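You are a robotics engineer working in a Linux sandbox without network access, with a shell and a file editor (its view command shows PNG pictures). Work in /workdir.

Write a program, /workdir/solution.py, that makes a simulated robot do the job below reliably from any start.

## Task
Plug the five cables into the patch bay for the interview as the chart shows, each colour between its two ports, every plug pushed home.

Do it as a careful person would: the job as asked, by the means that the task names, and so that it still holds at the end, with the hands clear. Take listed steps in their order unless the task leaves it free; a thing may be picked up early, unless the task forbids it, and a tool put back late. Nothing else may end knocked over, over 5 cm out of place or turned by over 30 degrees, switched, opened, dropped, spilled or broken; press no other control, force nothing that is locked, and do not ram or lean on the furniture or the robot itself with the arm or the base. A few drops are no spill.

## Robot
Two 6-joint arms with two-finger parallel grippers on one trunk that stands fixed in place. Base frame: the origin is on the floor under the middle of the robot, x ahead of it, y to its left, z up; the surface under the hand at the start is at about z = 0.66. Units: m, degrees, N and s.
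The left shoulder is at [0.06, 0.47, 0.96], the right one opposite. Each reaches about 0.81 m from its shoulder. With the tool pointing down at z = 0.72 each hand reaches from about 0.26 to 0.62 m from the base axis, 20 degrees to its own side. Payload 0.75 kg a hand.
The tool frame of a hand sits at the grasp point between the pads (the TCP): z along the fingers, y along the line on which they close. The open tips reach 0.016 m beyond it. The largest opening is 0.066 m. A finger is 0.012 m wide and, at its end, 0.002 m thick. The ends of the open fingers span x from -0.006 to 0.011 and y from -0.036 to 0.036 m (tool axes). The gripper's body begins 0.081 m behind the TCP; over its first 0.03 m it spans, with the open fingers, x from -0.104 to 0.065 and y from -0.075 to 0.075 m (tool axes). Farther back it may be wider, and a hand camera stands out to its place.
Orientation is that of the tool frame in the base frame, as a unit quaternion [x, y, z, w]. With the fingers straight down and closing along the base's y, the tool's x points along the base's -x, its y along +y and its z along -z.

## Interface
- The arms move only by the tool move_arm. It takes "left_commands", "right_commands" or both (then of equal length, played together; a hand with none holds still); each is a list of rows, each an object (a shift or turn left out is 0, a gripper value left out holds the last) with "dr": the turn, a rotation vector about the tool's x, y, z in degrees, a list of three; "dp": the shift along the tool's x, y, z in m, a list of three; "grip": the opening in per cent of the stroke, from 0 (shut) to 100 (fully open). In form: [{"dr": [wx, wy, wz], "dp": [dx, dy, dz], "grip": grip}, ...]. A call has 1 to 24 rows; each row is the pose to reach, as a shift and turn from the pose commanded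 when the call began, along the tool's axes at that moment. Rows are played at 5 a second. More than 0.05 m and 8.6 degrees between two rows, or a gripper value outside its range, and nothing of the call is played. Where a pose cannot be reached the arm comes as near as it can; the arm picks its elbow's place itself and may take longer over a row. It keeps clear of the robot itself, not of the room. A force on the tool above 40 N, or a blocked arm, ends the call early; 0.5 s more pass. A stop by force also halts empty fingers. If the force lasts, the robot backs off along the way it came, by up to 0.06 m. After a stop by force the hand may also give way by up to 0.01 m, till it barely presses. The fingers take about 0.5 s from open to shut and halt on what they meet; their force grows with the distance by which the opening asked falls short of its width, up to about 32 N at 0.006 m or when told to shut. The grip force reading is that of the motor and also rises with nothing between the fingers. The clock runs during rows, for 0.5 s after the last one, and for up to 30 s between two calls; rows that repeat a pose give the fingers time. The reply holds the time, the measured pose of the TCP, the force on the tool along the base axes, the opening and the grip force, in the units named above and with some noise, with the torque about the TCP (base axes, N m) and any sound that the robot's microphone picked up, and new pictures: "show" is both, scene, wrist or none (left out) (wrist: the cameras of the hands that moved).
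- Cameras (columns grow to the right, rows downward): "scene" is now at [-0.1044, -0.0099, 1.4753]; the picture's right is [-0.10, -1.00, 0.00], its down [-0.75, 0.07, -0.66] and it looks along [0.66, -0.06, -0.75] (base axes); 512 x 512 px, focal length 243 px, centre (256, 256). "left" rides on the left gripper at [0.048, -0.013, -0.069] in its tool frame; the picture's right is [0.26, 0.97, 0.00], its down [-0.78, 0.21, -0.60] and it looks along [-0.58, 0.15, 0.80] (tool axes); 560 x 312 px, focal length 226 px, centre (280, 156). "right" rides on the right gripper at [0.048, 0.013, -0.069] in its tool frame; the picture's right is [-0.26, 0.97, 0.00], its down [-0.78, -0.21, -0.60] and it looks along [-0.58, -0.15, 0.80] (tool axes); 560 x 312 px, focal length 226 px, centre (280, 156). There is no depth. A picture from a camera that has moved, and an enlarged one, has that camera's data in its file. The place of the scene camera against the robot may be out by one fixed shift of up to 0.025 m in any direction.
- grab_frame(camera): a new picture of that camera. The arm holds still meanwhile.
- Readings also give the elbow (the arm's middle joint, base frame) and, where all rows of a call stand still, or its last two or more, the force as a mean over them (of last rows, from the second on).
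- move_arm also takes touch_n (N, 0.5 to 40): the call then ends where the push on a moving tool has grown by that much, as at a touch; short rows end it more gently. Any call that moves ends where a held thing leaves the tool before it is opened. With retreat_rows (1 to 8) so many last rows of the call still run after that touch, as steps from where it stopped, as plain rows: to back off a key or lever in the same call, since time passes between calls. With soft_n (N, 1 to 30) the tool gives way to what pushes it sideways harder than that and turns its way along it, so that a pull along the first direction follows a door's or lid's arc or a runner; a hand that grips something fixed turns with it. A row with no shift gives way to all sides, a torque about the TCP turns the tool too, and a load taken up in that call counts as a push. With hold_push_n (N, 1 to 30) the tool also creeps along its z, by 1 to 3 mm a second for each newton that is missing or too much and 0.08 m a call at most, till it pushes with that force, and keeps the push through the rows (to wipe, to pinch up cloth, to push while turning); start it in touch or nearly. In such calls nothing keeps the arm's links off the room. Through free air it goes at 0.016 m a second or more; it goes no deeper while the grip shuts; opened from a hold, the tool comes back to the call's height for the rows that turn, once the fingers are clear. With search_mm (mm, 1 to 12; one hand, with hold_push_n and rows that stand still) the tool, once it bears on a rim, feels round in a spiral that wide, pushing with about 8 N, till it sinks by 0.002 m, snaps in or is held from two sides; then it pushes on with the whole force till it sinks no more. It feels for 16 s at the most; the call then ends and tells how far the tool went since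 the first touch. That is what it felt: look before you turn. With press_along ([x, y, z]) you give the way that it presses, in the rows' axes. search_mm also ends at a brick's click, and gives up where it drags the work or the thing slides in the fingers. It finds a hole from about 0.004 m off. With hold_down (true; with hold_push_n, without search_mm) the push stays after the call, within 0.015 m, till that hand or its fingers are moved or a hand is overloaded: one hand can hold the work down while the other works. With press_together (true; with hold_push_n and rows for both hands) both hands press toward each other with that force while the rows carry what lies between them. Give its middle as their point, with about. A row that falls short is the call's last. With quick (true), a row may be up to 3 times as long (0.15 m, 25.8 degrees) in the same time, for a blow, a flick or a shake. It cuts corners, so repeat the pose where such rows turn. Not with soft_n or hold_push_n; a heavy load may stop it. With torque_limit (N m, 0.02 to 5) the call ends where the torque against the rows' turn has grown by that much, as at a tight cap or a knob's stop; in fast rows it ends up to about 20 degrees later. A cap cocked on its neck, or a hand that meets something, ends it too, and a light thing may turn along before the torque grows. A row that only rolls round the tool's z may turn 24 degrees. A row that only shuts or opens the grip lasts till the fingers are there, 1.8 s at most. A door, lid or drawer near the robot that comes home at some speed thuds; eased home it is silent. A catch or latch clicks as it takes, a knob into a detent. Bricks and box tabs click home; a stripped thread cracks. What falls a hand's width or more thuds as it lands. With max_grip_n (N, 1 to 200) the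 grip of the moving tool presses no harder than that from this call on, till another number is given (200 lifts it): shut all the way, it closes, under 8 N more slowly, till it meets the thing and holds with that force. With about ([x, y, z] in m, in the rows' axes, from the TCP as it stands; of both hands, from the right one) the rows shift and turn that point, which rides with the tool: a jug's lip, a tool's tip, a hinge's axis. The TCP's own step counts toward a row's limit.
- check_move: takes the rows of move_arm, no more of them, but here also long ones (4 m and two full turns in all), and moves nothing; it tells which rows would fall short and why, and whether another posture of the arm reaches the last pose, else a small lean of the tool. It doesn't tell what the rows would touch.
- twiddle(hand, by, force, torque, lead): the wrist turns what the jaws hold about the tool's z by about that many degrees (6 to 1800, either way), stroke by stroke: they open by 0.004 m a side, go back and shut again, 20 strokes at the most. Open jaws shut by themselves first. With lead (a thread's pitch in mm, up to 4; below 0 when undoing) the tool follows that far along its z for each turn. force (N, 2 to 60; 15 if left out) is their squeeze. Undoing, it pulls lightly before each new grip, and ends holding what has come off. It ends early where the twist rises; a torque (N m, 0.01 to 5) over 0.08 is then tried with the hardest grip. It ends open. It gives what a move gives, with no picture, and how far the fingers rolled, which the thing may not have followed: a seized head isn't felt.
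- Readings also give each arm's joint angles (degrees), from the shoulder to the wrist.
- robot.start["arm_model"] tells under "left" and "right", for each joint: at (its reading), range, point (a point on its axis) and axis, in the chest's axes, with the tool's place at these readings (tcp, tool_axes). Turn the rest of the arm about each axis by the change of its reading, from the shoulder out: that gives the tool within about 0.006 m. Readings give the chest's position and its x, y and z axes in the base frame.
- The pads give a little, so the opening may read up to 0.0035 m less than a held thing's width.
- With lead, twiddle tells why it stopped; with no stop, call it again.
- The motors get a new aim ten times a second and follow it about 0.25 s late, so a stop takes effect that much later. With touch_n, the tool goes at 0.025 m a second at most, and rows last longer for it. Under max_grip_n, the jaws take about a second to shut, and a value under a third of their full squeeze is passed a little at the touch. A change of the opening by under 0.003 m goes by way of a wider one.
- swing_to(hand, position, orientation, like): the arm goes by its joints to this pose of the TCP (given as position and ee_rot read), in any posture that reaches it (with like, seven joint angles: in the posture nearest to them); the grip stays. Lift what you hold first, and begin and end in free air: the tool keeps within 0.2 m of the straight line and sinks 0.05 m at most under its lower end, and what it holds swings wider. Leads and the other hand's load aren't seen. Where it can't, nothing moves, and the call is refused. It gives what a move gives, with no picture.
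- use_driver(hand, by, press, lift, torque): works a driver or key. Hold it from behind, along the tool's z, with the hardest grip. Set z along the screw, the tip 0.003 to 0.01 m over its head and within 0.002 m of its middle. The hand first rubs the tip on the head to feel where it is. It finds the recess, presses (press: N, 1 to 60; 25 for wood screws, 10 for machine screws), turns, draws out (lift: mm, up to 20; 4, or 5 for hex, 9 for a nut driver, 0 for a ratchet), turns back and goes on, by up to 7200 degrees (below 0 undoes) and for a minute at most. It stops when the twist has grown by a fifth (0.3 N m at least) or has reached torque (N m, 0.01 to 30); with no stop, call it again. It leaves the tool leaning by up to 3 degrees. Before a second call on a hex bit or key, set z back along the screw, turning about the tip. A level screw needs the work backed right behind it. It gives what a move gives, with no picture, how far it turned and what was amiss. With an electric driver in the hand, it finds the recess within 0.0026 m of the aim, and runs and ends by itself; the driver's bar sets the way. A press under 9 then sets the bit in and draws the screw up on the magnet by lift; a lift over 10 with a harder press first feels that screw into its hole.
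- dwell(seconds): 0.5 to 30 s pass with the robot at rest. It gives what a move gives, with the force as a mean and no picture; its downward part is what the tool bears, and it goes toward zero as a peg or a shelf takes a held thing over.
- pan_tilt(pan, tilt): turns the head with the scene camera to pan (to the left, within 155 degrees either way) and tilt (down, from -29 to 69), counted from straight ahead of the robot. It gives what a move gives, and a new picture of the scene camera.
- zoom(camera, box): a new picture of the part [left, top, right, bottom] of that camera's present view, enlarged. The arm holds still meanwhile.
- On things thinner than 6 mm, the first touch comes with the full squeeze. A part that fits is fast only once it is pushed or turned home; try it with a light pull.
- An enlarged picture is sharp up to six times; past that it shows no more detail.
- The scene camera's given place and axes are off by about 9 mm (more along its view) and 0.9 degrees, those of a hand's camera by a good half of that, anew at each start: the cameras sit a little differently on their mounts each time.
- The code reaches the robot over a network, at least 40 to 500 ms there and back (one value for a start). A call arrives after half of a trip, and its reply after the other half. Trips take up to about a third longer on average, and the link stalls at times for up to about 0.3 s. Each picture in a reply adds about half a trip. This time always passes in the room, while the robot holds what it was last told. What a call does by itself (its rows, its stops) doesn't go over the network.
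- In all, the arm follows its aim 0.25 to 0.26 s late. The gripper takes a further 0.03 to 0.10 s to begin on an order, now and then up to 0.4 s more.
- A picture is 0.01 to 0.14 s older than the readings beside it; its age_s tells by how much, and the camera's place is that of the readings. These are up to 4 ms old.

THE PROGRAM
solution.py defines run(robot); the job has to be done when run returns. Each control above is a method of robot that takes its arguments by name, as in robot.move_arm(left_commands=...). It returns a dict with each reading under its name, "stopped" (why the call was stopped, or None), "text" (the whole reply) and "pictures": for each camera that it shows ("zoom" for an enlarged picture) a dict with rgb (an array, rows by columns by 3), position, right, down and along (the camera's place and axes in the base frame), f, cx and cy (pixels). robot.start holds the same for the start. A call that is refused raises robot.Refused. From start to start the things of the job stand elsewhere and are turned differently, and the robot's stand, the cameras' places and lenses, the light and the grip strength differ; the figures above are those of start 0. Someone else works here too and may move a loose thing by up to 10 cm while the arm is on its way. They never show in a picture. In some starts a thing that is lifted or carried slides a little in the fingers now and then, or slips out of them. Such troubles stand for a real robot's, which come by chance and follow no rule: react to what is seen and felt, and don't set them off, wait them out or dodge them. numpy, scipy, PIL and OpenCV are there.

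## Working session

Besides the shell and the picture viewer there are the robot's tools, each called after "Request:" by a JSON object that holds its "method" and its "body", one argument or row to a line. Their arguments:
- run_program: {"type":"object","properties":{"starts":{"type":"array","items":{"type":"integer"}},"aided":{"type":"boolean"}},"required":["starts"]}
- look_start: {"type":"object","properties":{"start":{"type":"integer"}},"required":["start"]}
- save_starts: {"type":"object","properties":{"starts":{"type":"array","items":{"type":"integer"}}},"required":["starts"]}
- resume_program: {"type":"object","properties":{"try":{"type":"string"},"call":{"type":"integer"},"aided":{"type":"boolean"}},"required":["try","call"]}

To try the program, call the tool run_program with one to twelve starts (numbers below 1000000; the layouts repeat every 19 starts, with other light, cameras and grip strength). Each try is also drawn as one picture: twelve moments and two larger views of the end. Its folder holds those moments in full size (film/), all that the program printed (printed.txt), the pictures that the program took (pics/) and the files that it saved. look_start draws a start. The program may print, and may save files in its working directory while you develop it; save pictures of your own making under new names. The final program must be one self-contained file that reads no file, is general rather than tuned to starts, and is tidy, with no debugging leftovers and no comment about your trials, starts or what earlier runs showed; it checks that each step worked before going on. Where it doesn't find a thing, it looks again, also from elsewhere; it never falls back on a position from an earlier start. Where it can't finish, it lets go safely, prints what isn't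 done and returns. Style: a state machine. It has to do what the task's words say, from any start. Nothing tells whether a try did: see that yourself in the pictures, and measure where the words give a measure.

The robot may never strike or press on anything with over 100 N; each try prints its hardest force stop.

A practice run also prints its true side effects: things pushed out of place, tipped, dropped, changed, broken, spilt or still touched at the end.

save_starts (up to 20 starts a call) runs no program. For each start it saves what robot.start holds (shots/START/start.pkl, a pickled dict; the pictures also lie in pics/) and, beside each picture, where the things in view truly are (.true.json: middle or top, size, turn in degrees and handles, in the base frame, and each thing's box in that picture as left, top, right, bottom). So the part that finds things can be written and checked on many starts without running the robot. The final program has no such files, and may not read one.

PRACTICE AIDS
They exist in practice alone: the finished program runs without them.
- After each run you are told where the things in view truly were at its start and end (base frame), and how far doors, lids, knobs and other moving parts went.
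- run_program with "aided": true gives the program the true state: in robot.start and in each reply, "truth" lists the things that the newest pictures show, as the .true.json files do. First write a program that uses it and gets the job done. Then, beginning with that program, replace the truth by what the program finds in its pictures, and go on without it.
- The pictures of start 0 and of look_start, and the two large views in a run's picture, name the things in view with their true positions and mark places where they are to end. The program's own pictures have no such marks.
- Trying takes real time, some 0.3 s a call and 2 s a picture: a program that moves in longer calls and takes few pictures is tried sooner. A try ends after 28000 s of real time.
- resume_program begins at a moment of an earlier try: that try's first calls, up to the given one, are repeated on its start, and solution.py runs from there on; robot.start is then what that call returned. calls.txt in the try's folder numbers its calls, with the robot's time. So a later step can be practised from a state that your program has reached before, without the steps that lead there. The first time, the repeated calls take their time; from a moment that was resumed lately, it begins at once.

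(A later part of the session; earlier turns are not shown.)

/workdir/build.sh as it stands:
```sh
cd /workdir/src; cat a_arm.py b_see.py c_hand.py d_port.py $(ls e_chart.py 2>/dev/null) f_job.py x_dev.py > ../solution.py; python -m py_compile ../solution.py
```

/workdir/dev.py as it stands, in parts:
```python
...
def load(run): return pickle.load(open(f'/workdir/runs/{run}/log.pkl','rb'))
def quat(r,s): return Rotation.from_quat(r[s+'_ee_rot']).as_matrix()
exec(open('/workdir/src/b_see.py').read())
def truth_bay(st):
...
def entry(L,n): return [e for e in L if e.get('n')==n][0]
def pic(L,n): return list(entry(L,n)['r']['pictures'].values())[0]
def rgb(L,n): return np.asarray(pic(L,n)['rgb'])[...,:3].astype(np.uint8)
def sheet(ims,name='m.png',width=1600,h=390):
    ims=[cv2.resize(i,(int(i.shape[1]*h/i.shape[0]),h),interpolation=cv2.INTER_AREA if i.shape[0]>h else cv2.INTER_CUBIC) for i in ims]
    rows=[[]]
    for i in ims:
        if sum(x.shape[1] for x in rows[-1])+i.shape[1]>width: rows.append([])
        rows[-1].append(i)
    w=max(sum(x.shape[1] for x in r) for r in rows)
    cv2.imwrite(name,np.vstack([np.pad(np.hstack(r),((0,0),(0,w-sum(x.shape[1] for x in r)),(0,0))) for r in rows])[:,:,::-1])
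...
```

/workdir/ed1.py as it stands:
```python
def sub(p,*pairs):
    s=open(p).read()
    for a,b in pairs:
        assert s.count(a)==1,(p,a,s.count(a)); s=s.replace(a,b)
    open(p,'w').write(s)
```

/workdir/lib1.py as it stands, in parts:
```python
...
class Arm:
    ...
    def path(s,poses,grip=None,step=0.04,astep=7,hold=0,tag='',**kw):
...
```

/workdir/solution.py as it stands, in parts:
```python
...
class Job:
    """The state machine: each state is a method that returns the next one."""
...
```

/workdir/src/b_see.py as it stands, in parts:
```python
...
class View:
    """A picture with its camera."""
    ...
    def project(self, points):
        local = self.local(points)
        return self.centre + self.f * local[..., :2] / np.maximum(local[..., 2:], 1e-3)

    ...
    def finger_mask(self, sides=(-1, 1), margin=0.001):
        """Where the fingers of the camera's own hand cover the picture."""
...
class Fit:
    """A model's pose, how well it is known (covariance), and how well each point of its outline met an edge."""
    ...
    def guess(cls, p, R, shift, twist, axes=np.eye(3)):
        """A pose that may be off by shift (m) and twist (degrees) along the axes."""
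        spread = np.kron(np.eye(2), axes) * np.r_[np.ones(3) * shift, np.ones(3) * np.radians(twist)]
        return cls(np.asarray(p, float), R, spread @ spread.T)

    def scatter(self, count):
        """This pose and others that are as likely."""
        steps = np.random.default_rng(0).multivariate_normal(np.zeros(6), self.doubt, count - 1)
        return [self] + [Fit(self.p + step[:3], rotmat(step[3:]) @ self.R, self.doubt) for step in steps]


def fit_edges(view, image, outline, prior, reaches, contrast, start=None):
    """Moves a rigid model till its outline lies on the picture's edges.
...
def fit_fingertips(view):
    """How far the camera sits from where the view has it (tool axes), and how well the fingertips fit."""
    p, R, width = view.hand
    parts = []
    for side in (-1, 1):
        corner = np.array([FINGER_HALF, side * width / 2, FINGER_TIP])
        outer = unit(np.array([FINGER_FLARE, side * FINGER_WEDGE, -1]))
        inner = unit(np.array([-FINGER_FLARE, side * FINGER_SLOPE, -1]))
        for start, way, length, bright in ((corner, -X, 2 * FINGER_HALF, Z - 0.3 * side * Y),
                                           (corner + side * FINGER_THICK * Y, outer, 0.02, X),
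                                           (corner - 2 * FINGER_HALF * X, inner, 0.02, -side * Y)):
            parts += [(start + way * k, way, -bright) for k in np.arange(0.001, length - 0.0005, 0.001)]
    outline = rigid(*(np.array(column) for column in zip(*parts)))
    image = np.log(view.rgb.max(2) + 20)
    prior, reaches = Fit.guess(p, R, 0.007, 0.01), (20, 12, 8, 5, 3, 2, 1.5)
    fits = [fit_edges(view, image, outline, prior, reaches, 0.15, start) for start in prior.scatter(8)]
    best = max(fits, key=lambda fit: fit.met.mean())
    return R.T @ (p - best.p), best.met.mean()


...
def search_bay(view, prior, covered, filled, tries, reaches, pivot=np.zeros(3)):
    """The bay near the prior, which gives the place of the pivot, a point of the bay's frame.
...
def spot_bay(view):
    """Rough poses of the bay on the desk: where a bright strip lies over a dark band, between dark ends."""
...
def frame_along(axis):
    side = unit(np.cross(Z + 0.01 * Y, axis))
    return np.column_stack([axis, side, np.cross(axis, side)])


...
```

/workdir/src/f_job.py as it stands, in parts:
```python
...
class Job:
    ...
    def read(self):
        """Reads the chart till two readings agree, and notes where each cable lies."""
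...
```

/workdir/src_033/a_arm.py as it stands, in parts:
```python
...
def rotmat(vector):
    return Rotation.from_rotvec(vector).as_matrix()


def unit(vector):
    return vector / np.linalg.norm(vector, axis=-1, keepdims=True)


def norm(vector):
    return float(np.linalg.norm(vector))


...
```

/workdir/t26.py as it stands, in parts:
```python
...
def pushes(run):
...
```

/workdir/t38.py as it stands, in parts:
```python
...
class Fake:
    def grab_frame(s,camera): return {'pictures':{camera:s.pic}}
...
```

View /workdir/m1.png

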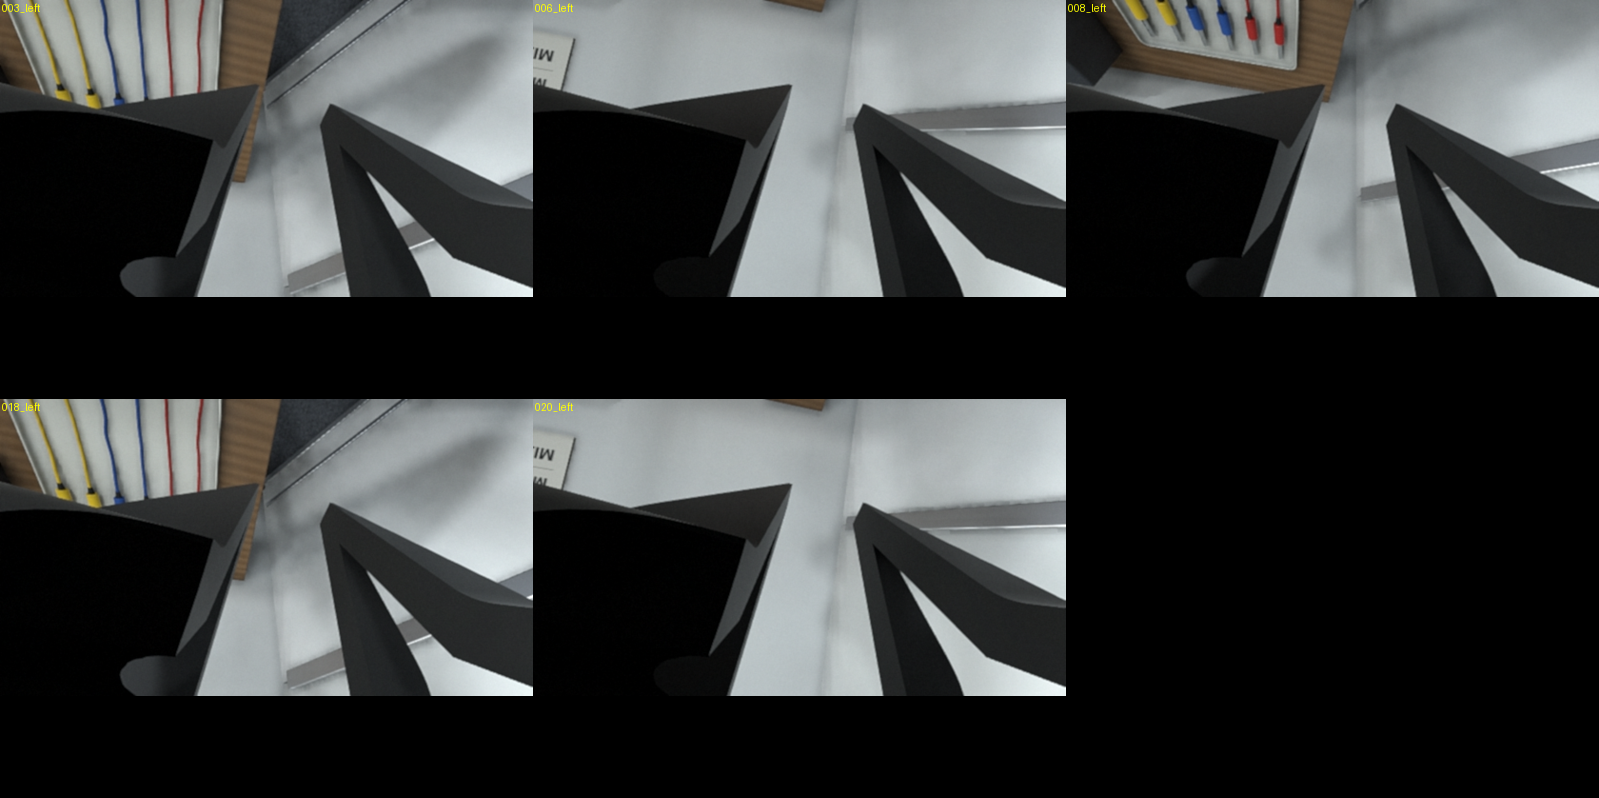

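```bash
cd /workdir; python - <<'E'
from ed1 import sub
sub('src/b_see.py',('''    prior, reaches = Fit.guess(p, R, 0.007, 0.01), (20, 12, 8, 5, 3, 2, 1.5)
    fits = [fit_edges(view, image, outline, prior, reaches, 0.15, start) for start in prior.scatter(8)]''','''    prior, reaches = Fit.guess(p, R, 0.011, 0.01), (30, 20, 12, 8, 5, 3, 2, 1.5)
    fits = [fit_edges(view, image, outline, prior, reaches, 0.15, start) for start in prior.scatter(60)]'''))
E
cat > t66.py <<'E'
exec(open('dev.py').read())
import re,time,os
new=fit_fingertips
g=dict(globals()); exec(open('src_033/b_see.py').read(),g); old=g['fit_fingertips']
if not os.path.exists('cal.pkl'):
    out=[]
    for run in [r.split('/')[1] for r in sorted(glob.glob('runs/034*')+glob.glob('runs/026*')+glob.glob('runs/027_start13*'))]:
        L=load(run)
        for l in [e['trace'] for e in L if 'trace' in e and ' mount ' in e['trace']]:
            w=l.split(); n=int(w[1][1:]); s='left' if w[2]=='l' else 'right'
            st=L[0]['start']; fv=View(st['pictures'][s]); v=View(pic(L,n)); T=v.axes@fv.axes.T
            wd=[e['r'][s+'_grip_width'] for e in L if e.get('n')==n-1][0]
            out.append((run,n,pic(L,n),(v.origin+T@(np.array(st[s+'_position'])-fv.origin),T@quat(st,s),wd)))
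    pickle.dump(out,open('cal.pkl','wb'))
C=pickle.load(open('cal.pkl','rb')); rng=np.random.default_rng(1); ms=[]; bad=[0,0]; n=0; t=time.time()
for run,k,pc,hand in C:
    v=View(pc,0,hand); m,q=new(v); mo,qo=old(v); ms.append(m)
    if norm(m-mo)>0.0004 or q<0.7: print(run,k,m*1000,q,mo*1000,qo)
    for _ in range(3):
        want=unit(rng.normal(size=3))*rng.uniform(0.012,0.025)
        v=View(pc,hand[1]@(m-want),hand); n+=1
        for i,f in enumerate((old,new)):
            mm,qq=f(v); bad[i]+=norm(mm-want)>0.0008 or qq<0.6
print(np.std(ms,0)*1000,n,bad,(time.time()-t)/n)
E
python t66.py
```

```text
034_start229 3 [-14.6634  -5.5614   9.373 ] 0.6525999171494716 [-8.5402 -2.4601 -3.0875] 0.2276513605604643
034_start229 5 [-14.5779  -5.598    9.4102] 0.7723419143716821 [-8.0719 -1.7867 -2.9791] 0.2591035788664664
034_start229 7 [-14.7064  -5.561    9.5878] 0.760602771917291 [-8.3288 -1.9873 -3.0448] 0.2546237364703355
034_start229 15 [-14.7128  -5.5062   9.5467] 0.6500891869630044 [-8.4401 -2.2033 -3.0705] 0.22287929836856707
034_start229 17 [-14.584   -5.5962   9.4202] 0.7825690024749528 [-9.6705 -6.2512 -1.7529] 0.30002819646511686
034_start229 19 [-14.6994  -5.5635   9.5839] 0.7635029772029497 [-8.4077 -2.2025 -3.061 ] 0.25583245190642995
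034_start229 22 [-14.7037  -5.5144   9.5142] 0.6392882181373912 [-8.3662 -2.0408 -3.055 ] 0.21829980960355083
[6.3288 3.447  5.4316] 165 [np.int64(65), np.int64(1)] 0.37691400123365
```

```bash
cd /workdir; sed -n '/^def spot_bay/,/^# ---/p' src/b_see.py | head -90; sed -n 1,95p src/d_port.py; grep -v '^\s*$' runs/034_start229/printed.txt | sed -n '/r mount/,/room/p' | cut -c1-150
```

```text
def spot_bay(view):
    """Rough poses of the bay on the desk: where a bright strip lies over a dark band, between dark ends."""
    along = np.linspace(-0.2, 0.2, 15)
    bright = [(0, y, z) for y in along for z in (0.015, 0.033)]
    dark = [(x, y, z) for y in along for x, z in ((0, -0.015), (0.075, BAY_TOP), (0.145, BAY_TOP))]
    ends = [(x, side * 0.222, BAY_TOP) for side in (-1, 1) for x in (0.04, 0.07, 0.1, 0.13, 0.15)]
    image = np.sqrt(cv2.GaussianBlur(view.rgb.max(2), (0, 0), 1.5))
    places = np.stack(np.meshgrid(np.arange(0.30, 0.66, 0.004), np.arange(-0.3, 0.3, 0.008), DESK + PORT_HEIGHT), -1)
    places, found = places.reshape(-1, 3), []
    for yaw in np.arange(-24, 25, 2):
        R = turn(Z, yaw)
        level = lambda points: sample(image, view.project(places[:, None] + np.array(points) @ R.T)).mean(1)
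        score = 2 * level(bright) - 1.5 * level(dark) - 0.5 * level(ends)
        found.append((score.max(), places[score.argmax()], R))
    return max(found, key=lambda entry: entry[0])[1:]


# ---------------------------------------------------------------- plugs


# ---------------------------------------------------------------- plugging in

def port_roll(hand, index, lean):
    """The least roll toward its own side with which the hand can push a plug into the port, or None."""
    bay, port, limit = hand.room.bay, hand.room.port(index), np.degrees(hand.kin.limits[1, 1])
    for roll, spare in ((0, 6), (10, 6), (18, 6), (25, 3.5)):
        R = bay.R @ attitude(0, -hand.sign * roll, lean)
        postures = [hand.kin.postures(port + bay.R @ place, R) for place in ([-0.01, 0, 0.008], [-0.08, 0, 0.008])]
        if all(postures):
            _, shoulder, elbow, _, wrist, _ = np.degrees([found[0] for found in postures]).T
            if shoulder.max() < limit - spare and elbow.min() > 42 and abs(wrist).min() > 14:
                return -hand.sign * roll
    return None


class Docking:
    """Brings a hand to a port. The hand's readings are some degrees off, so its camera relates it to the bay."""

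    DEPTH, MOST_FORCE = PIN_TIP - SEATED, 14.0
    # Places to look for the bay from: along its x, the share of the way from its middle to the port, and the height.
    LOOKOUTS = ((-0.095, 0.7, 0.12), (-0.125, 0.45, 0.115), (-0.065, 0.45, 0.145), (-0.11, 1.0, 0.14))

    def __init__(self, hand, index, roll):
        self.hand, self.index, self.roll = hand, index, roll
        self.ways = hand.room.bay.R
        self.anchor = self.place = self.seen_axes = self.trim = None

    def note(self, bay):
        hand = self.hand
        self.anchor, self.place, self.seen_axes = hand.p, (hand.p - bay.p) @ bay.R, bay.R

    def hand_place(self):
        """The tool's place in the bay's frame."""
        return self.place + (self.hand.p - self.anchor) @ self.ways

    def seen_at(self, point):
        """Where the hand's camera would now see a point of the bay's frame."""
        return self.hand.p + self.seen_axes @ (point - self.hand_place())

    def tip(self):
        """The plug's tip from the port, and the plug's axis, in the bay's frame."""
        hand = self.hand
        axes = self.seen_axes.T @ hand.R
        return self.hand_place() + axes @ (hand.centre + PIN_TIP * hand.axis) - port_place(self.index), axes @ hand.axis

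    def depth(self):
        return self.tip()[0][0]

    def pose(self, tip):
        """The reading at which the plug points into the bay with its tip there."""
        place, axes = self.hand.carrying(port_place(self.index) + tip - PIN_TIP * X, np.eye(3), self.roll)
        return self.anchor + self.ways @ (place - self.place), self.seen_axes @ axes

    def covered(self, view):
        """Where the fingers and the plug between them cover the picture."""
        hand, mask = self.hand, view.finger_mask()
        return mask | plug_mask(view, hand.p + hand.R @ hand.centre, hand.R @ hand.axis) if hand.holds() else mask

    def survey(self, lean):
        """Finds the bay from above, where the ports can be told apart; returns its place.

        A bay that is nearly full shows few edges, so each further look asks for fewer.
        """
        hand, room = self.hand, self.hand.room
        for (ahead, share, height), edges in zip(self.LOOKOUTS, (150, 140, 110, 90)):
            place = [ahead, share * port_place(self.index)[1], height]
            hand.travel(room.bay.p + self.ways @ place, self.ways @ attitude(0, self.roll, lean))
            view = hand.look()
            prior, pivot = Fit.guess(hand.p, self.ways, 0.016, 4.5), (hand.p - room.bay.p) @ self.ways
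            bay = search_bay(view, prior, self.covered(view), room.filled, 50, (16, 12, 10, 8, 6, 4, 3, 2), pivot)
            trace(hand, "bay", (bay.p - room.bay.p) * 1000, np.degrees(rotvec(bay.R)), bay.met.sum(), bay.met.mean(), bay.margin)
            if bay.met.sum() > edges and bay.met.mean() > 0.5 and bay.margin > 40:
                self.note(bay)
                return hand.p - self.ways @ self.place
        raise Trouble("the %s camera does not find the bay" % hand.side)

    def follow(self, view, shift, twist):
        """Takes the bay's pose anew from a picture; returns how many edges bore it out."""
        hand, covered = self.hand, self.covered(view)
        for index in hand.room.filled:
            covered |= plug_mask(view, self.seen_at(port_place(index) - SEATED * X), self.seen_axes[:, 0])
        port = self.seen_at(port_place(self.index))
        prior = Fit.guess(port, self.seen_axes, shift, twist)
        widest = min(2 * shift, 0.005)
        reaches = np.maximum(1.5, view.scale(port) * np.r_[widest, np.geomspace(0.7 * widest, 0.0005, 5)])
        image, outline = bay_image(view), bay_outline(view, covered, port_place(self.index), hand.room.filled)
        starts = prior.scatter(6 + int(6000 * shift))
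        fits = [fit_edges(view, image, outline, prior, reaches, 0.8, start) for start in starts]
        seen = max(fits, key=lambda fit: np.sum(1.5 * fit.met - 0.5))
        trace(hand, "follow", (seen.p - port) * 1000, np.degrees(rotvec(seen.R @ prior.R.T)), seen.met.sum(), seen.met.mean())
        if seen.met.sum() < 8 or seen.met.mean() < 0.45:
            return 0
        self.note(Fit(seen.p - seen.R @ port_place(self.index), seen.R, seen.doubt))
30 #27 r mount [3.8 -0.6 -5.6] 0.8365
30 #29 - scene bay [0.463 -0.130 0.699] [-1.2 0.3 0.6] 0.9247 174.7
30 #29 l travel 0 [0.367 -0.043 0.825] [68.1 51.5 58.4 -31.7 62.3 81.7]
34 #31 l bay [22.2 25.9 -4.7] [-2.1 3.7 2.7] 369.2 0.7856 43.78
34 #31 l travel 0 [0.400 0.470 0.940] [0.0 1.0 112.4 0.0 66.6 -0.0]
37 #32 r travel 0 [0.369 -0.219 0.825] [50.1 15.7 125.8 -52.8 28.4 94.6]
39 #34 r bay [32.8 16.0 2.5] [-2.6 -1.7 1.7] 460 0.9273 108.2
39 #34 r travel 0 [0.400 -0.470 0.940] [-0.0 1.0 112.4 0.0 66.6 -0.1]
42 #36 - room [0.492 -0.108 0.705] 0.6627
```

```bash
cd /workdir; cat > t67.py <<'E'
exec(open('dev.py').read())
import os
if not os.path.exists('scn.pkl'):
    out=[]
    for run in [r.split('/')[1] for r in sorted(glob.glob('runs/034*')+glob.glob('runs/026*')+glob.glob('runs/027_start13*'))]:
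        L=load(run); l=[e['trace'] for e in L if 'trace' in e and 'scene bay' in e['trace']][0]; n=int(l.split()[1][1:])
        k=n-1 if entry(L,n-1)['call']=='grab_frame' else None
        if k: out.append((run,pic(L,k),pic(L,n)))
    pickle.dump(out,open('scn.pkl','wb'))
rng=np.random.default_rng(2); bad=0;n=0
def go(a,b,d,T):
    vs=[View(x,d) for x in (a,b)]
    for v in vs: v.axes=T@v.axes
    p,R=spot_bay(vs[0]); v=vs[1]
    bay=search_bay(v,Fit.guess(p,R,(0.02,0.012,0.008),(1,1,2),frame_along(unit(p-v.origin))),v.finger_mask(),set(),20,(8,6,4,3,2,1.5))
    return bay,v.project(bay.p)
for run,a,b in pickle.load(open('scn.pkl','rb')):
    b0,u0=go(a,b,np.zeros(3),np.eye(3)); s=''
    for _ in range(4):
        d=unit(rng.normal(size=3))*0.035; T=rotmat(unit(rng.normal(size=3))*np.radians(1.8))
        bay,u=go(a,b,d,T); ok=bay.met.mean()>0.6 and bay.margin>40; n+=1
        if not ok or norm(u-u0)>2: bad+=1; s+=' BAD(%.2f %.0f %.1f dz %.0f)'%(bay.met.mean(),bay.margin,norm(u-u0),d[2]*1000)
    print(run,b0.p,s)
print(bad,n)
E
python t67.py
```

```text
026_start119 [ 0.419  -0.0864  0.6936] 
026_start120 [ 0.4148 -0.0718  0.7169] 
026_start121 [ 0.4517 -0.1178  0.6982] 
026_start122 [ 0.4815 -0.1323  0.6864] 
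026_start123 [ 0.4394 -0.0335  0.7163] 
026_start124 [ 0.4985 -0.1273  0.7065] 
026_start125 [ 0.3957 -0.0398  0.7103] 
026_start126 [ 0.4278 -0.0966  0.7095] 
026_start127 [0.4358 0.0207 0.7175] 
026_start128 [ 0.4974 -0.0916  0.7099] 
027_start130 [ 0.4825 -0.1013  0.7144] 
027_start131 [ 0.4646 -0.1183  0.708 ] 
027_start132 [ 0.4512 -0.1183  0.706 ] 
027_start133 [ 0.4906 -0.0959  0.7079] 
027_start134 [ 0.4888 -0.1102  0.695 ] 
027_start135 [ 0.497  -0.0839  0.7026] 
027_start136 [ 0.492  -0.0768  0.6955] 
034_start123 [ 0.4394 -0.0335  0.7162] 
034_start132 [ 0.4512 -0.1183  0.706 ] 
034_start134 [ 0.4888 -0.1102  0.695 ] 
034_start139 [ 0.4576 -0.0569  0.7103] 
034_start228 [ 0.4758 -0.0935  0.7135] 
034_start229 [ 0.4627 -0.13    0.6994] 
0 92
```

```bash
cd /workdir; python - <<'E'
import pickle
L=pickle.load(open('runs/034_start228/log.pkl','rb')); st=L[0]['start']; print(list(st))
open('src/x_resume.py','w').write('''

_ARM=%r
_run2=run
class _Res:
    def __init__(s,robot):
        s.r=robot; s.Refused=robot.Refused
        st=dict(robot.start); pics={}
        for c in ('scene','left','right'):
            r=robot.grab_frame(camera=c); pics[c]=r['pictures'][c]; st.update({k:v for k,v in r.items() if v is not None})
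        st.update(robot.dwell(seconds=0.5))
        st['pictures']=pics; st.setdefault('arm_model',_ARM); s.start=st
    def __getattr__(s,n): return getattr(s.r,n)
_init=Job.__init__
def _i(self,robot):
    _init(self,robot)
    for k in (3,9,4,6,5,7,8): self.pushes[k]=1; self.snapped.add(k); self.room.filled.add(k)
Job.__init__=_i
def run(robot): _run2(_Res(robot))
'''%(st['arm_model'],))
E
sh build.sh; cat src/x_resume.py >> solution.py; python -m py_compile solution.py; sed -n '556,561p;682,687p' runs/033_start228/calls.txt
```

```text
['stopped', 'text', 't', 'left_position', 'left_ee_rot', 'left_ft_force', 'left_torque', 'left_grip_width', 'left_gripper_force', 'left_joint angles', 'left_elbow', 'right_position', 'right_ee_rot', 'right_ft_force', 'right_torque', 'right_grip_width', 'right_gripper_force', 'right_joint angles', 'right_elbow', 'chest position', 'chest axes', 'head pan, tilt', 'pictures', 'arm_model']
556 900.1 s move_arm
557 900.6 s zoom
558 902.5 s move_arm
559 903.0 s zoom
560 904.6 s move_arm
561 905.9 s move_arm
682 1146.4 s move_arm
683 1146.9 s zoom
684 1152.0 s move_arm
685 1152.4 s grab_frame
686 1153.6 s zoom
687 1155.8 s move_arm
```

Request:
{"method": "resume_program", "body": {
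  "try": "033_start228",
  "call": 685
}}

```text
start 228: the program ran to its end; ended at 1158 s after 5 calls; force stops 0; side effects: patch purple lead b is still touched; picture: runs/035_start228/film.png
truly, at the start (base frame, m): red patch cable middle [0.359, 0.361, 0.667]; red jack plug middle [0.502, 0.4, 0.671], turned -83.0 degrees; red jack plug middle [0.507, 0.36, 0.671], turned -83.0 degrees; blue patch cable middle [0.369, 0.283, 0.667]; blue jack plug middle [0.512, 0.322, 0.671], turned -83.0 degrees; blue jack plug middle [0.517, 0.283, 0.671], turned -83.0 degrees; yellow patch cable middle [0.379, 0.206, 0.667]; yellow jack plug middle [0.522, 0.245, 0.671], turned -83.0 degrees; yellow jack plug middle [0.527, 0.205, 0.671], turned -83.0 degrees; green patch cable middle [0.411, -0.474, 0.667]; green jack plug middle [0.557, -0.5, 0.671], turned -92.0 degrees; purple patch cable middle [0.408, -0.552, 0.667]; purple jack plug middle [0.555, -0.538, 0.671], turned -92.0 degrees; purple jack plug middle [0.554, -0.578, 0.671], turned -92.0 degrees; wide cable tray middle [0.405, 0.288, 0.666], turned -83.0 degrees; patch bay middle [0.565, -0.11, 0.704], turned -90.0 degrees
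truly, at the end (base frame, m): red patch cable middle [0.348, -0.142, 0.692]; red jack plug middle [0.48, -0.092, 0.705], turned -166.0 degrees; red jack plug middle [0.48, -0.164, 0.705], turned 90.0 degrees; blue patch cable middle [0.351, -0.117, 0.684]; blue jack plug middle [0.48, -0.056, 0.705], turned 95.0 degrees; blue jack plug middle [0.48, -0.128, 0.705], turned 90.0 degrees; yellow patch cable middle [0.382, -0.129, 0.68]; yellow jack plug middle [0.48, -0.02, 0.705], turned -122.0 degrees; yellow jack plug middle [0.48, -0.236, 0.705], turned -128.0 degrees; green patch cable middle [0.341, -0.273, 0.674]; green jack plug middle [0.421, -0.42, 0.672], turned -146.0 degrees; green jack plug middle [0.48, -0.2, 0.705], turned -90.0 degrees; purple patch cable middle [0.318, -0.315, 0.71]; purple jack plug middle [0.407, -0.219, 0.811], turned -88.0 degrees; patch bay middle [0.565, -0.11, 0.704], turned -90.0 degrees; narrow cable tray middle [0.308, -0.421, 0.666], turned -118.0 degrees
```

```bash
cd /workdir; grep -v '^\s*$' runs/035_start228/printed.txt | tail -15 | cut -c1-200; awk '$2>800 && $2<1135' runs/033_start228/calls.txt | awk '{printf "%s:%s:%s ", $1,int($2),substr($4,1,2)}'; echo; ls runs/033_start228/pics/*.png | wc -l; grep -c -e zoom -e grab_frame runs/033_start228/calls.txt
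```

```text
    self.travel(self.home, attitude(0, 0, lean))
    ~~~~~~~~~~~^^^^^^^^^^^^^^^^^^^^^^^^^^^^^^^^^
  File "solution.py", line 967, in travel
    if any(q is None for q in postures) or not all(map(self.free_way, [self.q] + postures, postures)):
                                               ~~~^^^^^^^^^^^^^^^^^^^^^^^^^^^^^^^^^^^^^^^^^^^^^^^^^^^
  File "solution.py", line 936, in free_way
    gaps = np.array([(room.clearance(p, R, self.width), room.bay_gaps(tips @ R.T + p).min()) for p, R in poses])
                      ~~~~~~~~~~~~~~^^^^^^^^^^^^^^^^^^
  File "solution.py", line 883, in clearance
    local = (points - self.port(index)) @ self.bay.R
                      ~~~~~~~~~^^^^^^^
  File "solution.py", line 861, in port
    return self.bay.p + self.bay.R @ port_place(index)
           ^^^^^^^^^^
AttributeError: 'NoneType' object has no attribute 'p'
499:802:mo 500:803:mo 501:806:mo 502:808:mo 503:809:mo 504:811:mo 505:812:mo 506:814:mo 507:816:sw 508:816:zo 509:817:zo 510:823:mo 511:826:sw 512:827:gr 513:829:sw 514:829:zo 515:831:mo 516:832:zo 517:834:mo 518:835:mo 519:835:zo 520:837:mo 521:838:mo 522:839:mo 523:845:mo 524:847:mo 525:848:mo 526:849:mo 527:851:mo 528:853:mo 529:856:sw 530:856:zo 531:857:zo 532:863:mo 533:865:sw 534:865:gr 535:867:sw 536:868:zo 537:870:mo 538:872:mo 539:872:zo 540:875:mo 541:876:mo 542:876:zo 543:878:mo 544:879:mo 545:881:mo 546:883:mo 547:885:mo 548:887:sw 549:887:zo 550:888:zo 551:893:mo 552:895:sw 553:895:gr 554:897:sw 555:898:zo 556:900:mo 557:900:zo 558:902:mo 559:903:zo 560:904:mo 561:905:mo 562:911:mo 563:913:mo 564:914:mo 565:915:mo 566:917:mo 567:919:mo 568:921:sw 569:921:zo 570:922:zo 571:927:zo 572:933:mo 573:936:sw 574:936:gr 575:939:mo 576:939:gr 577:941:mo 578:943:mo 579:949:mo 580:951:mo 581:957:mo 582:958:mo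 583:960:mo 584:962:mo 585:963:mo 586:967:sw 587:967:zo 588:968:zo 589:973:mo 590:976:sw 591:977:gr 592:979:sw 593:980:zo 594:982:mo 595:983:mo 596:984:zo 597:986:mo 598:987:zo 599:988:mo 600:990:mo 601:996:mo 602:997:mo 603:998:mo 604:999:mo 605:1001:mo 606:1003:mo 607:1006:sw 608:1006:zo 609:1007:zo 610:1013:mo 611:1015:sw 612:1016:gr 613:1017:sw 614:1018:zo 615:1020:mo 616:1021:zo 617:1023:mo 618:1024:mo 619:1025:zo 620:1027:mo 621:1028:mo 622:1034:mo 623:1035:mo 624:1036:mo 625:1038:mo 626:1039:mo 627:1041:mo 628:1043:sw 629:1044:zo 630:1045:zo 631:1050:mo 632:1052:sw 633:1052:gr 634:1054:sw 635:1055:zo 636:1057:mo 637:1057:zo 638:1059:mo 639:1059:zo 640:1061:mo 641:1062:mo 642:1068:mo 643:1070:mo 644:1071:mo 645:1072:mo 646:1074:mo 647:1075:mo 648:1077:sw 649:1078:zo 650:1079:zo 651:1084:zo 652:1090:mo 653:1091:sw 654:1092:gr 655:1094:mo 656:1095:gr 657:1097:mo 658:1099:mo 659:1100:mo 660:1102:mo 661:1103:mo 662:1105:mo 663:1111:mo 664:1112:mo 665:1114:mo 666:1115:mo 667:1117:mo 668:1119:sw 669:1119:zo 670:1120:zo 671:1128:mo 672:1131:sw 673:1132:gr 674:1134:sw 
233
230
```

```bash
cd /workdir; python - <<'E'
from ed1 import sub
sub('src/x_resume.py',("    _init(self,robot)\n","    _init(self,robot); self.room.bay=Fit(np.array([0.485,-0.11,0.705]),np.eye(3),None)\n"))
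E
sh build.sh; cat src/x_resume.py >> solution.py; python -m py_compile solution.py && echo ok
```

```text
ok
```

Request:
{"method": "resume_program", "body": {
  "try": "033_start228",
  "call": 628
}}

```text
start 228: the program ran to its end; ended at 1427 s after 231 calls; force stops 0; side effects: none; picture: runs/036_start228/film.png
truly, at the start (base frame, m): red patch cable middle [0.359, 0.361, 0.667]; red jack plug middle [0.502, 0.4, 0.671], turned -83.0 degrees; red jack plug middle [0.507, 0.36, 0.671], turned -83.0 degrees; blue patch cable middle [0.369, 0.283, 0.667]; blue jack plug middle [0.512, 0.322, 0.671], turned -83.0 degrees; blue jack plug middle [0.517, 0.283, 0.671], turned -83.0 degrees; yellow patch cable middle [0.379, 0.206, 0.667]; yellow jack plug middle [0.522, 0.245, 0.671], turned -83.0 degrees; yellow jack plug middle [0.527, 0.205, 0.671], turned -83.0 degrees; green patch cable middle [0.411, -0.474, 0.667]; green jack plug middle [0.557, -0.5, 0.671], turned -92.0 degrees; purple patch cable middle [0.408, -0.552, 0.667]; purple jack plug middle [0.555, -0.538, 0.671], turned -92.0 degrees; purple jack plug middle [0.554, -0.578, 0.671], turned -92.0 degrees; wide cable tray middle [0.405, 0.288, 0.666], turned -83.0 degrees; patch bay middle [0.565, -0.11, 0.704], turned -90.0 degrees
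truly, at the end (base frame, m): red patch cable middle [0.353, -0.126, 0.69]; red jack plug middle [0.484, -0.088, 0.705], turned 112.0 degrees; red jack plug middle [0.482, -0.16, 0.705], turned 89.0 degrees; blue patch cable middle [0.355, -0.113, 0.684]; blue jack plug middle [0.484, -0.052, 0.705], turned 94.0 degrees; blue jack plug middle [0.483, -0.124, 0.705], turned 89.0 degrees; yellow patch cable middle [0.386, -0.125, 0.68]; yellow jack plug middle [0.485, -0.017, 0.705], turned -112.0 degrees; yellow jack plug middle [0.481, -0.232, 0.705], turned -97.0 degrees; green patch cable middle [0.373, -0.088, 0.688]; green jack plug middle [0.486, 0.02, 0.705], turned -91.0 degrees; green jack plug middle [0.482, -0.196, 0.705], turned -91.0 degrees; purple patch cable middle [0.391, -0.104, 0.694]; purple jack plug middle [0.486, 0.055, 0.705], turned -90.0 degrees; purple jack plug middle [0.48, -0.268, 0.705], turned -92.0 degrees; narrow cable tray middle [0.431, -0.503, 0.666], turned -105.0 degrees
```

```bash
cd /workdir; cp final_031.py solution.py; grep -e Setback -e ' rim ' -e ' pinched' -e ' stop ' -e ' route ' -e ' gripped' -e 'pushed' -e 'Not done' -e 'All five' -e ' held' runs/036_start228/printed.txt | cut -c1-130; cat > t68.py <<'E'
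exec(open('dev.py').read())
run=sys.argv[1]; a,b=int(sys.argv[2]),int(sys.argv[3]); L=load(run)
ims=[]
for e in L:
    if 'n' in e and a<=e['n']<=b and e['r'].get('pictures'):
        im=rgb(L,e['n']).copy(); cv2.putText(im,str(e['n']),(5,25),0,0.8,(255,255,0),2); ims.append(im)
sheet(ims,h=220)
E
python t68.py 036_start228 16 56
```

```text
1067 #20 r route green 2 barrel 0 36 - -9.695 [0.553 -0.461 0.668] [0.966 -0.256 -0.018] [8.0 38.6 118.1 55.5 -16.2 -35.7]
1088 #23 - rim barrel 9.5
Setback in pick: a tray's rim leaves no room for a finger beside the barrel
1098 #30 r route green 2 pin 0 30 - -8.252 [0.554 -0.462 0.667] [0.952 -0.303 -0.055] [5.6 40.5 106.5 -52.6 13.5 72.5]
1109 #33 - rim pin 10.5
1122 #42 r gripped 0.0049 [1.3 -0.1 4.3] [1.6 -0.1 0.0]
1125 #44 r held [30.1 -0.1 -6.5] 30 [0.403 0.367 0.684] 0 67.07 0.7958 1
1133 #48 r held [29.9 -0.1 -6.3] 30.79 [0.605 -0.416 0.994] 0 54.06 0.7671 0.9846
1152 #61 l gripped 0.0137 [0.8 -6.0 0.4] [1.2 0.6 0.3]
1160 #66 l held [2.0 0.5 9.7] 32 [0.6 1.4 0.9] 0 45.89 0.8628 0.9737
1163 #69 l held [2.0 0.5 9.8] 33.11 [-0.029 -0.045 -0.043] 0 48.08 0.8592 0.9318
1169 #73 l held [1.8 0.5 9.5] 33.06 [-0.536 -0.228 -0.831] 0 51.78 0.9008 0.9474
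1172 #76 l held [1.8 0.6 9.8] 32.07 [-0.199 -0.186 -0.313] 0 51.11 0.8522 0.94
1177 #79 l held [2.0 0.4 9.3] 31.7 [0.366 0.299 0.575] 0 52.61 0.9348 0.973
1214 #99 l pushed 32 True
1222 #106 r route purple 10 barrel 0 36 - -22.01 [0.523 -0.590 0.670] [0.966 -0.256 -0.041] [-14.1 36.4 122.6 4.0 -12.6 -3.6]
1235 #109 - rim barrel -27
1247 #118 r gripped 0.0129 [-1.0 0.9 7.5] [1.5 -3.8 -0.2]
1250 #120 r held [1.2 -0.1 10.8] 36 [0.152 0.502 0.205] 0 48.99 0.8618 0.8477
1256 #123 r held [1.2 -0.1 10.7] 36.26 [-0.051 -0.245 -0.067] 0 53.74 0.9018 0.9554
1262 #127 r held [1.1 -0.1 10.8] 36.17 [-0.015 -0.050 -0.020] 0 48.3 0.8687 0.9251
1266 #130 r held [1.2 -0.0 10.6] 36.15 [0.017 -0.071 0.023] 0 52.75 0.9204 0.9469
1293 #145 r pushed 30.98 True
1302 #152 r route purple 1 pin 0 5 - -12.31 [0.536 -0.538 0.670] [0.557 -0.830 -0.022] [-8.3 46.1 84.9 -4.0 46.8 50.5]
1313 #155 - rim pin inf
1326 #165 r gripped 0.0049 [-1.1 -0.8 0.8] [-0.4 -1.0 1.5]
1329 #167 r held [31.4 0.1 7.8] 5 [0.1 -0.5 1.2] 0 56.87 0.8386 1
1339 #171 r held [31.5 -0.3 8.8] 6.172 [-0.1 0.5 -1.2] 0 62.08 0.8474 1
1357 #183 l gripped 0.0135 [-1.2 2.7 1.3] [-0.431 0.829 -0.199]
1365 #188 l held [-0.2 0.5 8.6] 32 [0.7 0.9 1.0] 0 41.25 0.8552 0.9899
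1368 #191 l held [-0.2 0.5 8.6] 33.22 [0.058 0.056 0.086] 0 46.11 0.8947 0.973
1375 #196 l held [-0.1 0.4 8.3] 33.32 [0.136 0.082 0.203] 0 48.06 0.8836 0.9517
1378 #198 l held [-0.2 0.5 8.4] 33.57 [0.017 0.022 0.024] 0 50.53 0.8955 0.9392
1383 #201 l held [0.1 0.4 8.1] 33.59 [-0.050 -0.136 -0.070] 0 47.43 0.8874 0.9316
1418 #220 l pushed 34.26 True
All five cables are plugged in as the chart shows.
```

View /workdir/m.png

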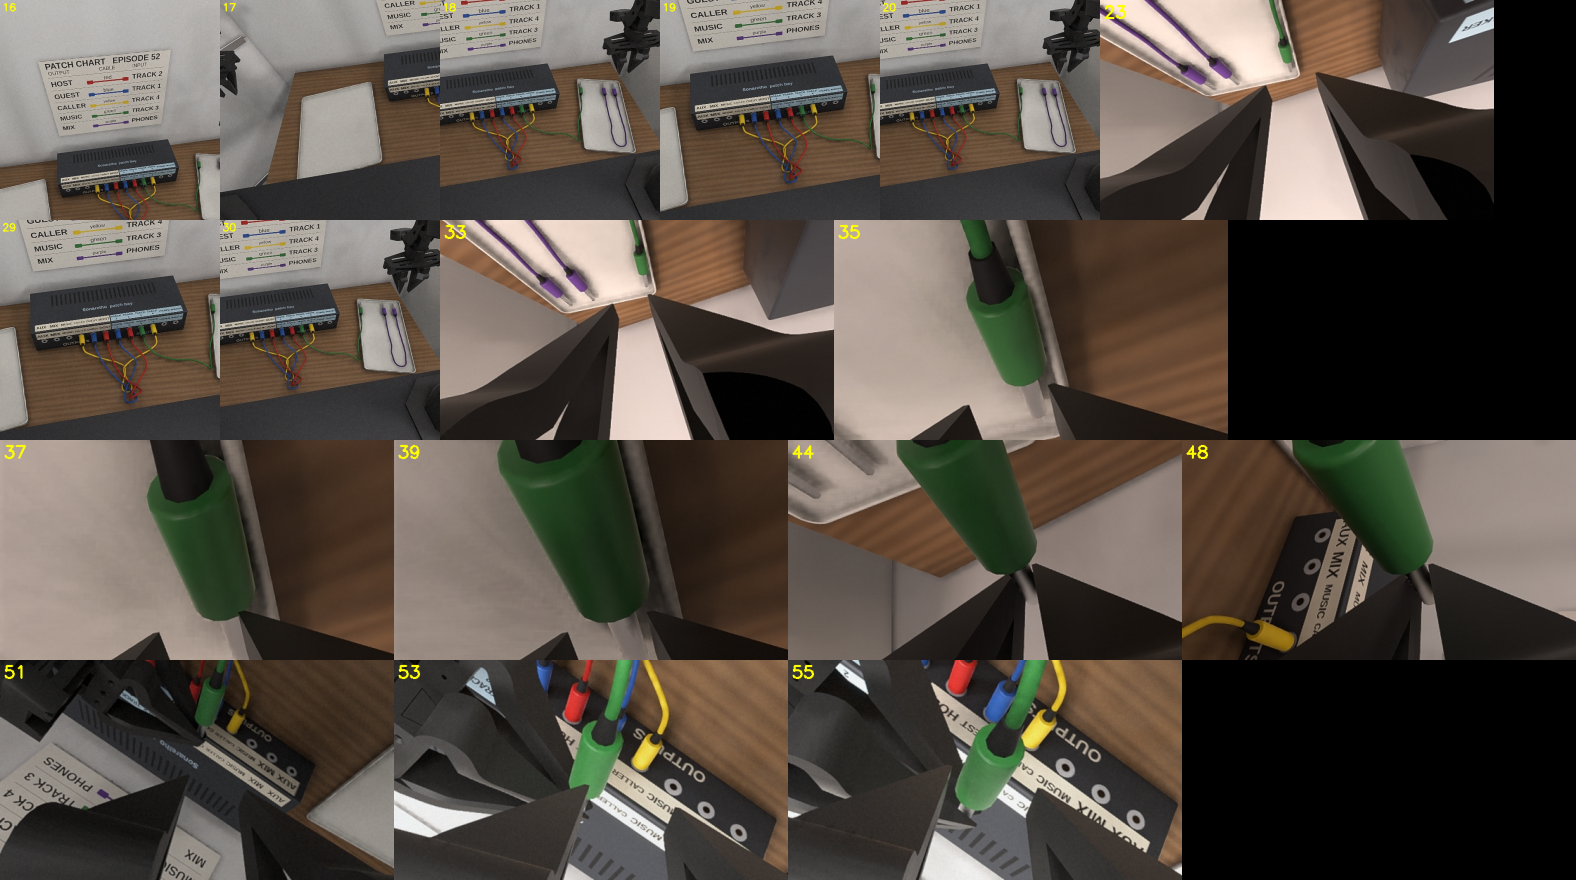

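```bash
cd /workdir; python final.py /workdir/solution.py; cp solution.py final_037.py; cp -r src src_037; python -m py_compile solution.py; (python -m pyflakes solution.py 2>/dev/null || true); awk 'length>120' solution.py | wc -l; grep -n -e trace -e 'open(' -e pickle -e truth solution.py; wc -l solution.py; diff final_031.py solution.py
```

```text
undefined set()
never used set()
attrs never read set()
1847 lines
0
1847 solution.py
432,433c432,433
<     prior, reaches = Fit.guess(p, R, 0.007, 0.01), (20, 12, 8, 5, 3, 2, 1.5)
<     fits = [fit_edges(view, image, outline, prior, reaches, 0.15, start) for start in prior.scatter(8)]
---
>     prior, reaches = Fit.guess(p, R, 0.011, 0.01), (30, 20, 12, 8, 5, 3, 2, 1.5)
>     fits = [fit_edges(view, image, outline, prior, reaches, 0.15, start) for start in prior.scatter(60)]
762a763,765
> RIM_THICK = 0.003
> 
> 
767a771,786
> def find_rim(view, place, axes):
>     """How far to the side of a place, along the second of the axes, the nearest rim of a tray runs."""
>     _, saturation, value = view.hsv
>     wood, pale = wood_mask(view), (saturation < 0.25) & (value > 0.4 * np.percentile(value, 90))
>     covered, rims = view.finger_mask() | (wood == pale), []
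>     offsets = np.r_[-0.03:-0.004:0.0005, 0.004:0.03:0.0005]
>     for along in (-FINGER_HALF, 0, FINGER_HALF):
>         points = place + along * axes[:, 0] + np.outer(offsets, axes[:, 1])
>         known = view.shows(points, covered)
>         if known.sum() > 20:
>             on_tray = ndimage.median_filter(sample(pale.astype(np.float32), view.project(points[known])[None])[0], 9)
>             steps = np.diff((on_tray > 0.5).astype(int))
>             rims += [offsets[known][k + (step > 0)] + step * RIM_THICK / 2 for k, step in enumerate(steps) if step]
>     return min(rims, key=abs, default=np.inf)
> 
> 
787,790c806,809
<     # For each part: where it is gripped, the opening before and the widths after, and the rolls and leans worth trying.
<     PARTS = {"barrel": (-0.001, 0.026, (0.009, 0.016), (0, 8, -8), (32, 28, 36, 24, 40, 21)),
<              "pin": (0.033, 0.018, (0.003, 0.008), (0, 12, -12, 24, -24), (5, 15, 23, 30, 36, -8, -20)),
<              "cable": (0.0, 0.022, (0.0, 0.011), (0,), (5, 18, -10, 30))}
---
>     # For each part: where it is gripped, its radius, the opening before, the widths after, and rolls and leans to try.
>     PARTS = {"barrel": (-0.001, 0.007, 0.026, (0.009, 0.015), (0, 8, -8), (32, 28, 36, 24, 40, 21)),
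>              "pin": (0.033, 0.003, 0.018, (0.003, 0.007), (0, 12, -12, 24, -24), (5, 15, 23, 30, 36, -8, -20)),
>              "cable": (0.0, 0.002, 0.022, (0.0, 0.0052), (0,), (5, 18, -10, 30))}
794c813
<         self.station, self.opening, self.widths = self.PARTS[part][:3]
---
>         self.station, self.radius, self.opening, self.widths = self.PARTS[part][:4]
795a815
>         self.aside, self.hemmed = 0.0, False
802,803c822,833
<         R = frame_along(plug.R[:, 0]) @ self.axes
<         return plug.p + self.station * (1 - 8 * gap) * plug.R[:, 0] - (self.depth + gap) * R[:, 2], R
---
>         frame = frame_along(plug.R[:, 0])
>         R = frame @ self.axes
>         return plug.p + frame @ [self.station * (1 - 8 * gap), self.aside, 0] - (self.depth + gap) * R[:, 2], R
> 
>     def shun_rim(self, view, plug):
>         """Moves the grip aside so that a fingertip comes down between the part and a tray's rim, not beyond it."""
>         rim = find_rim(view, plug.p + self.station * plug.R[:, 0], plug.R)
>         room = abs(rim) - RIM_THICK / 2 - self.radius
>         self.hemmed = room < FINGER_THICK + 0.0015
>         if self.hemmed:
>             raise Trouble("a tray's rim leaves no room for a finger beside the %s" % self.part)
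>         self.aside = -np.sign(rim) * max(0, self.opening / 2 - self.radius - (room - FINGER_THICK) / 2)
978a1009,1017
>     def sight_cable(self, colour, spot):
>         """The spot moved sideways onto the cable as it is seen between the open fingers, and the picture."""
>         view = self.look()
>         seen = [found for found in spot_cable(view, colour) if found.R[:, 0] @ spot.R[:, 0] > 0.85]
>         seen = min(seen, key=lambda found: norm(found.p - spot.p), default=None)
>         if seen is None or norm(seen.p - spot.p) > 0.045:
>             raise Trouble("the %s cable is not where it was" % colour)
>         return Fit(spot.p + seen.R[:, 1] * ((seen.p - spot.p) @ seen.R[:, 1]), spot.R, None), view
> 
982c1021
<         They shut in two steps, so that a finger that has landed on a tray's rim comes off it and sinks further.
---
>         They shut in two steps, so that a finger that has landed on something comes off it and sinks further.
984,990c1023,1029
<         for gap in (0.035, 0.02):
<             seen = [found for found in spot_cable(self.look(), colour) if found.R[:, 0] @ spot.R[:, 0] > 0.85]
<             seen = min(seen, key=lambda found: norm(found.p - spot.p), default=None)
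<             if seen is None or norm(seen.p - spot.p) > 0.045:
<                 raise Trouble("the %s cable is not where it was" % colour)
<             spot = Fit(spot.p + seen.R[:, 1] * ((seen.p - spot.p) @ seen.R[:, 1]), spot.R, None)
<             self.settle(*grip.pose(spot, gap), 0.003, 2, touch_n=15)
---
>         self.set_grip(0.05)
>         spot, view = self.sight_cable(colour, spot)
>         self.set_grip(grip.opening)
>         grip.shun_rim(view, spot)
>         self.settle(*grip.pose(spot, 0.035), 0.003, 2, touch_n=15)
>         spot, _ = self.sight_cable(colour, spot)
>         self.settle(*grip.pose(spot, 0.02), 0.002, 2, touch_n=15)
998c1037
<         return self.grip is not None and self.grip.widths[0] < self.width < self.grip.widths[1]
---
>         return self.grip is not None and self.grip.widths[0] < self.width < self.grip.widths[1] + 0.001
1356a1396,1399
>     def barred_by(self, other):
>         """Whether the other route has shown that this part of the plug lies too near a rim."""
>         return other.grip.hemmed and other.grip.part == self.grip.part and self.same_plug(other)
> 
1520c1563
<         rolls, leans = Grip.PARTS[part][3:]
---
>         rolls, leans = Grip.PARTS[part][4:]
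1564c1607,1608
<                   for route in self.routes(plug, self.others + [mate for mate in plugs if mate is not plug], ports)]
---
>                   for route in self.routes(plug, self.others + [mate for mate in plugs if mate is not plug], ports)
>                   if not any(map(route.barred_by, failed))]
1575c1619
<         """The route's plug as the picking hand sees it from above."""
---
>         """The route's plug as the picking hand sees it from above, and the picture."""
1581c1625,1626
<             plugs = self.loose_plugs(hand.look())
---
>             view = hand.look()
>             plugs = self.loose_plugs(view)
1585c1630
<                     return Fit(plug.p, frame_along(plug.R[:, 0] * np.sign(alike)), plug.doubt)
---
>                     return Fit(plug.p, frame_along(plug.R[:, 0] * np.sign(alike)), plug.doubt), view
1592c1637,1638
<         plug = self.find_again()
---
>         plug, view = self.find_again()
>         route.grip.shun_rim(view, plug)
1619,1621c1665,1668
<         demerit = lambda spot: 25 * norm(spot.p - end) + 4 * sum(norm(spot.p - place) < 0.03 for place in self.tugged)
<         ways = [(cost + demerit(spot) - 6 * share, hand, spot, grip, posture, share * pull)
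<                 for spot in spots for hand in self.hands
---
>         demerits = [25 * norm(spot.p - end) + 4 * sum(norm(spot.p - place) < 0.03 for place in self.tugged)
>                     + 4 * (abs(find_rim(view, spot.p, spot.R)) < 0.012) for spot in spots]
>         ways = [(cost + demerit - 6 * share, hand, spot, grip, posture, share * pull)
>                 for spot, demerit in zip(spots, demerits) for hand in self.hands
```

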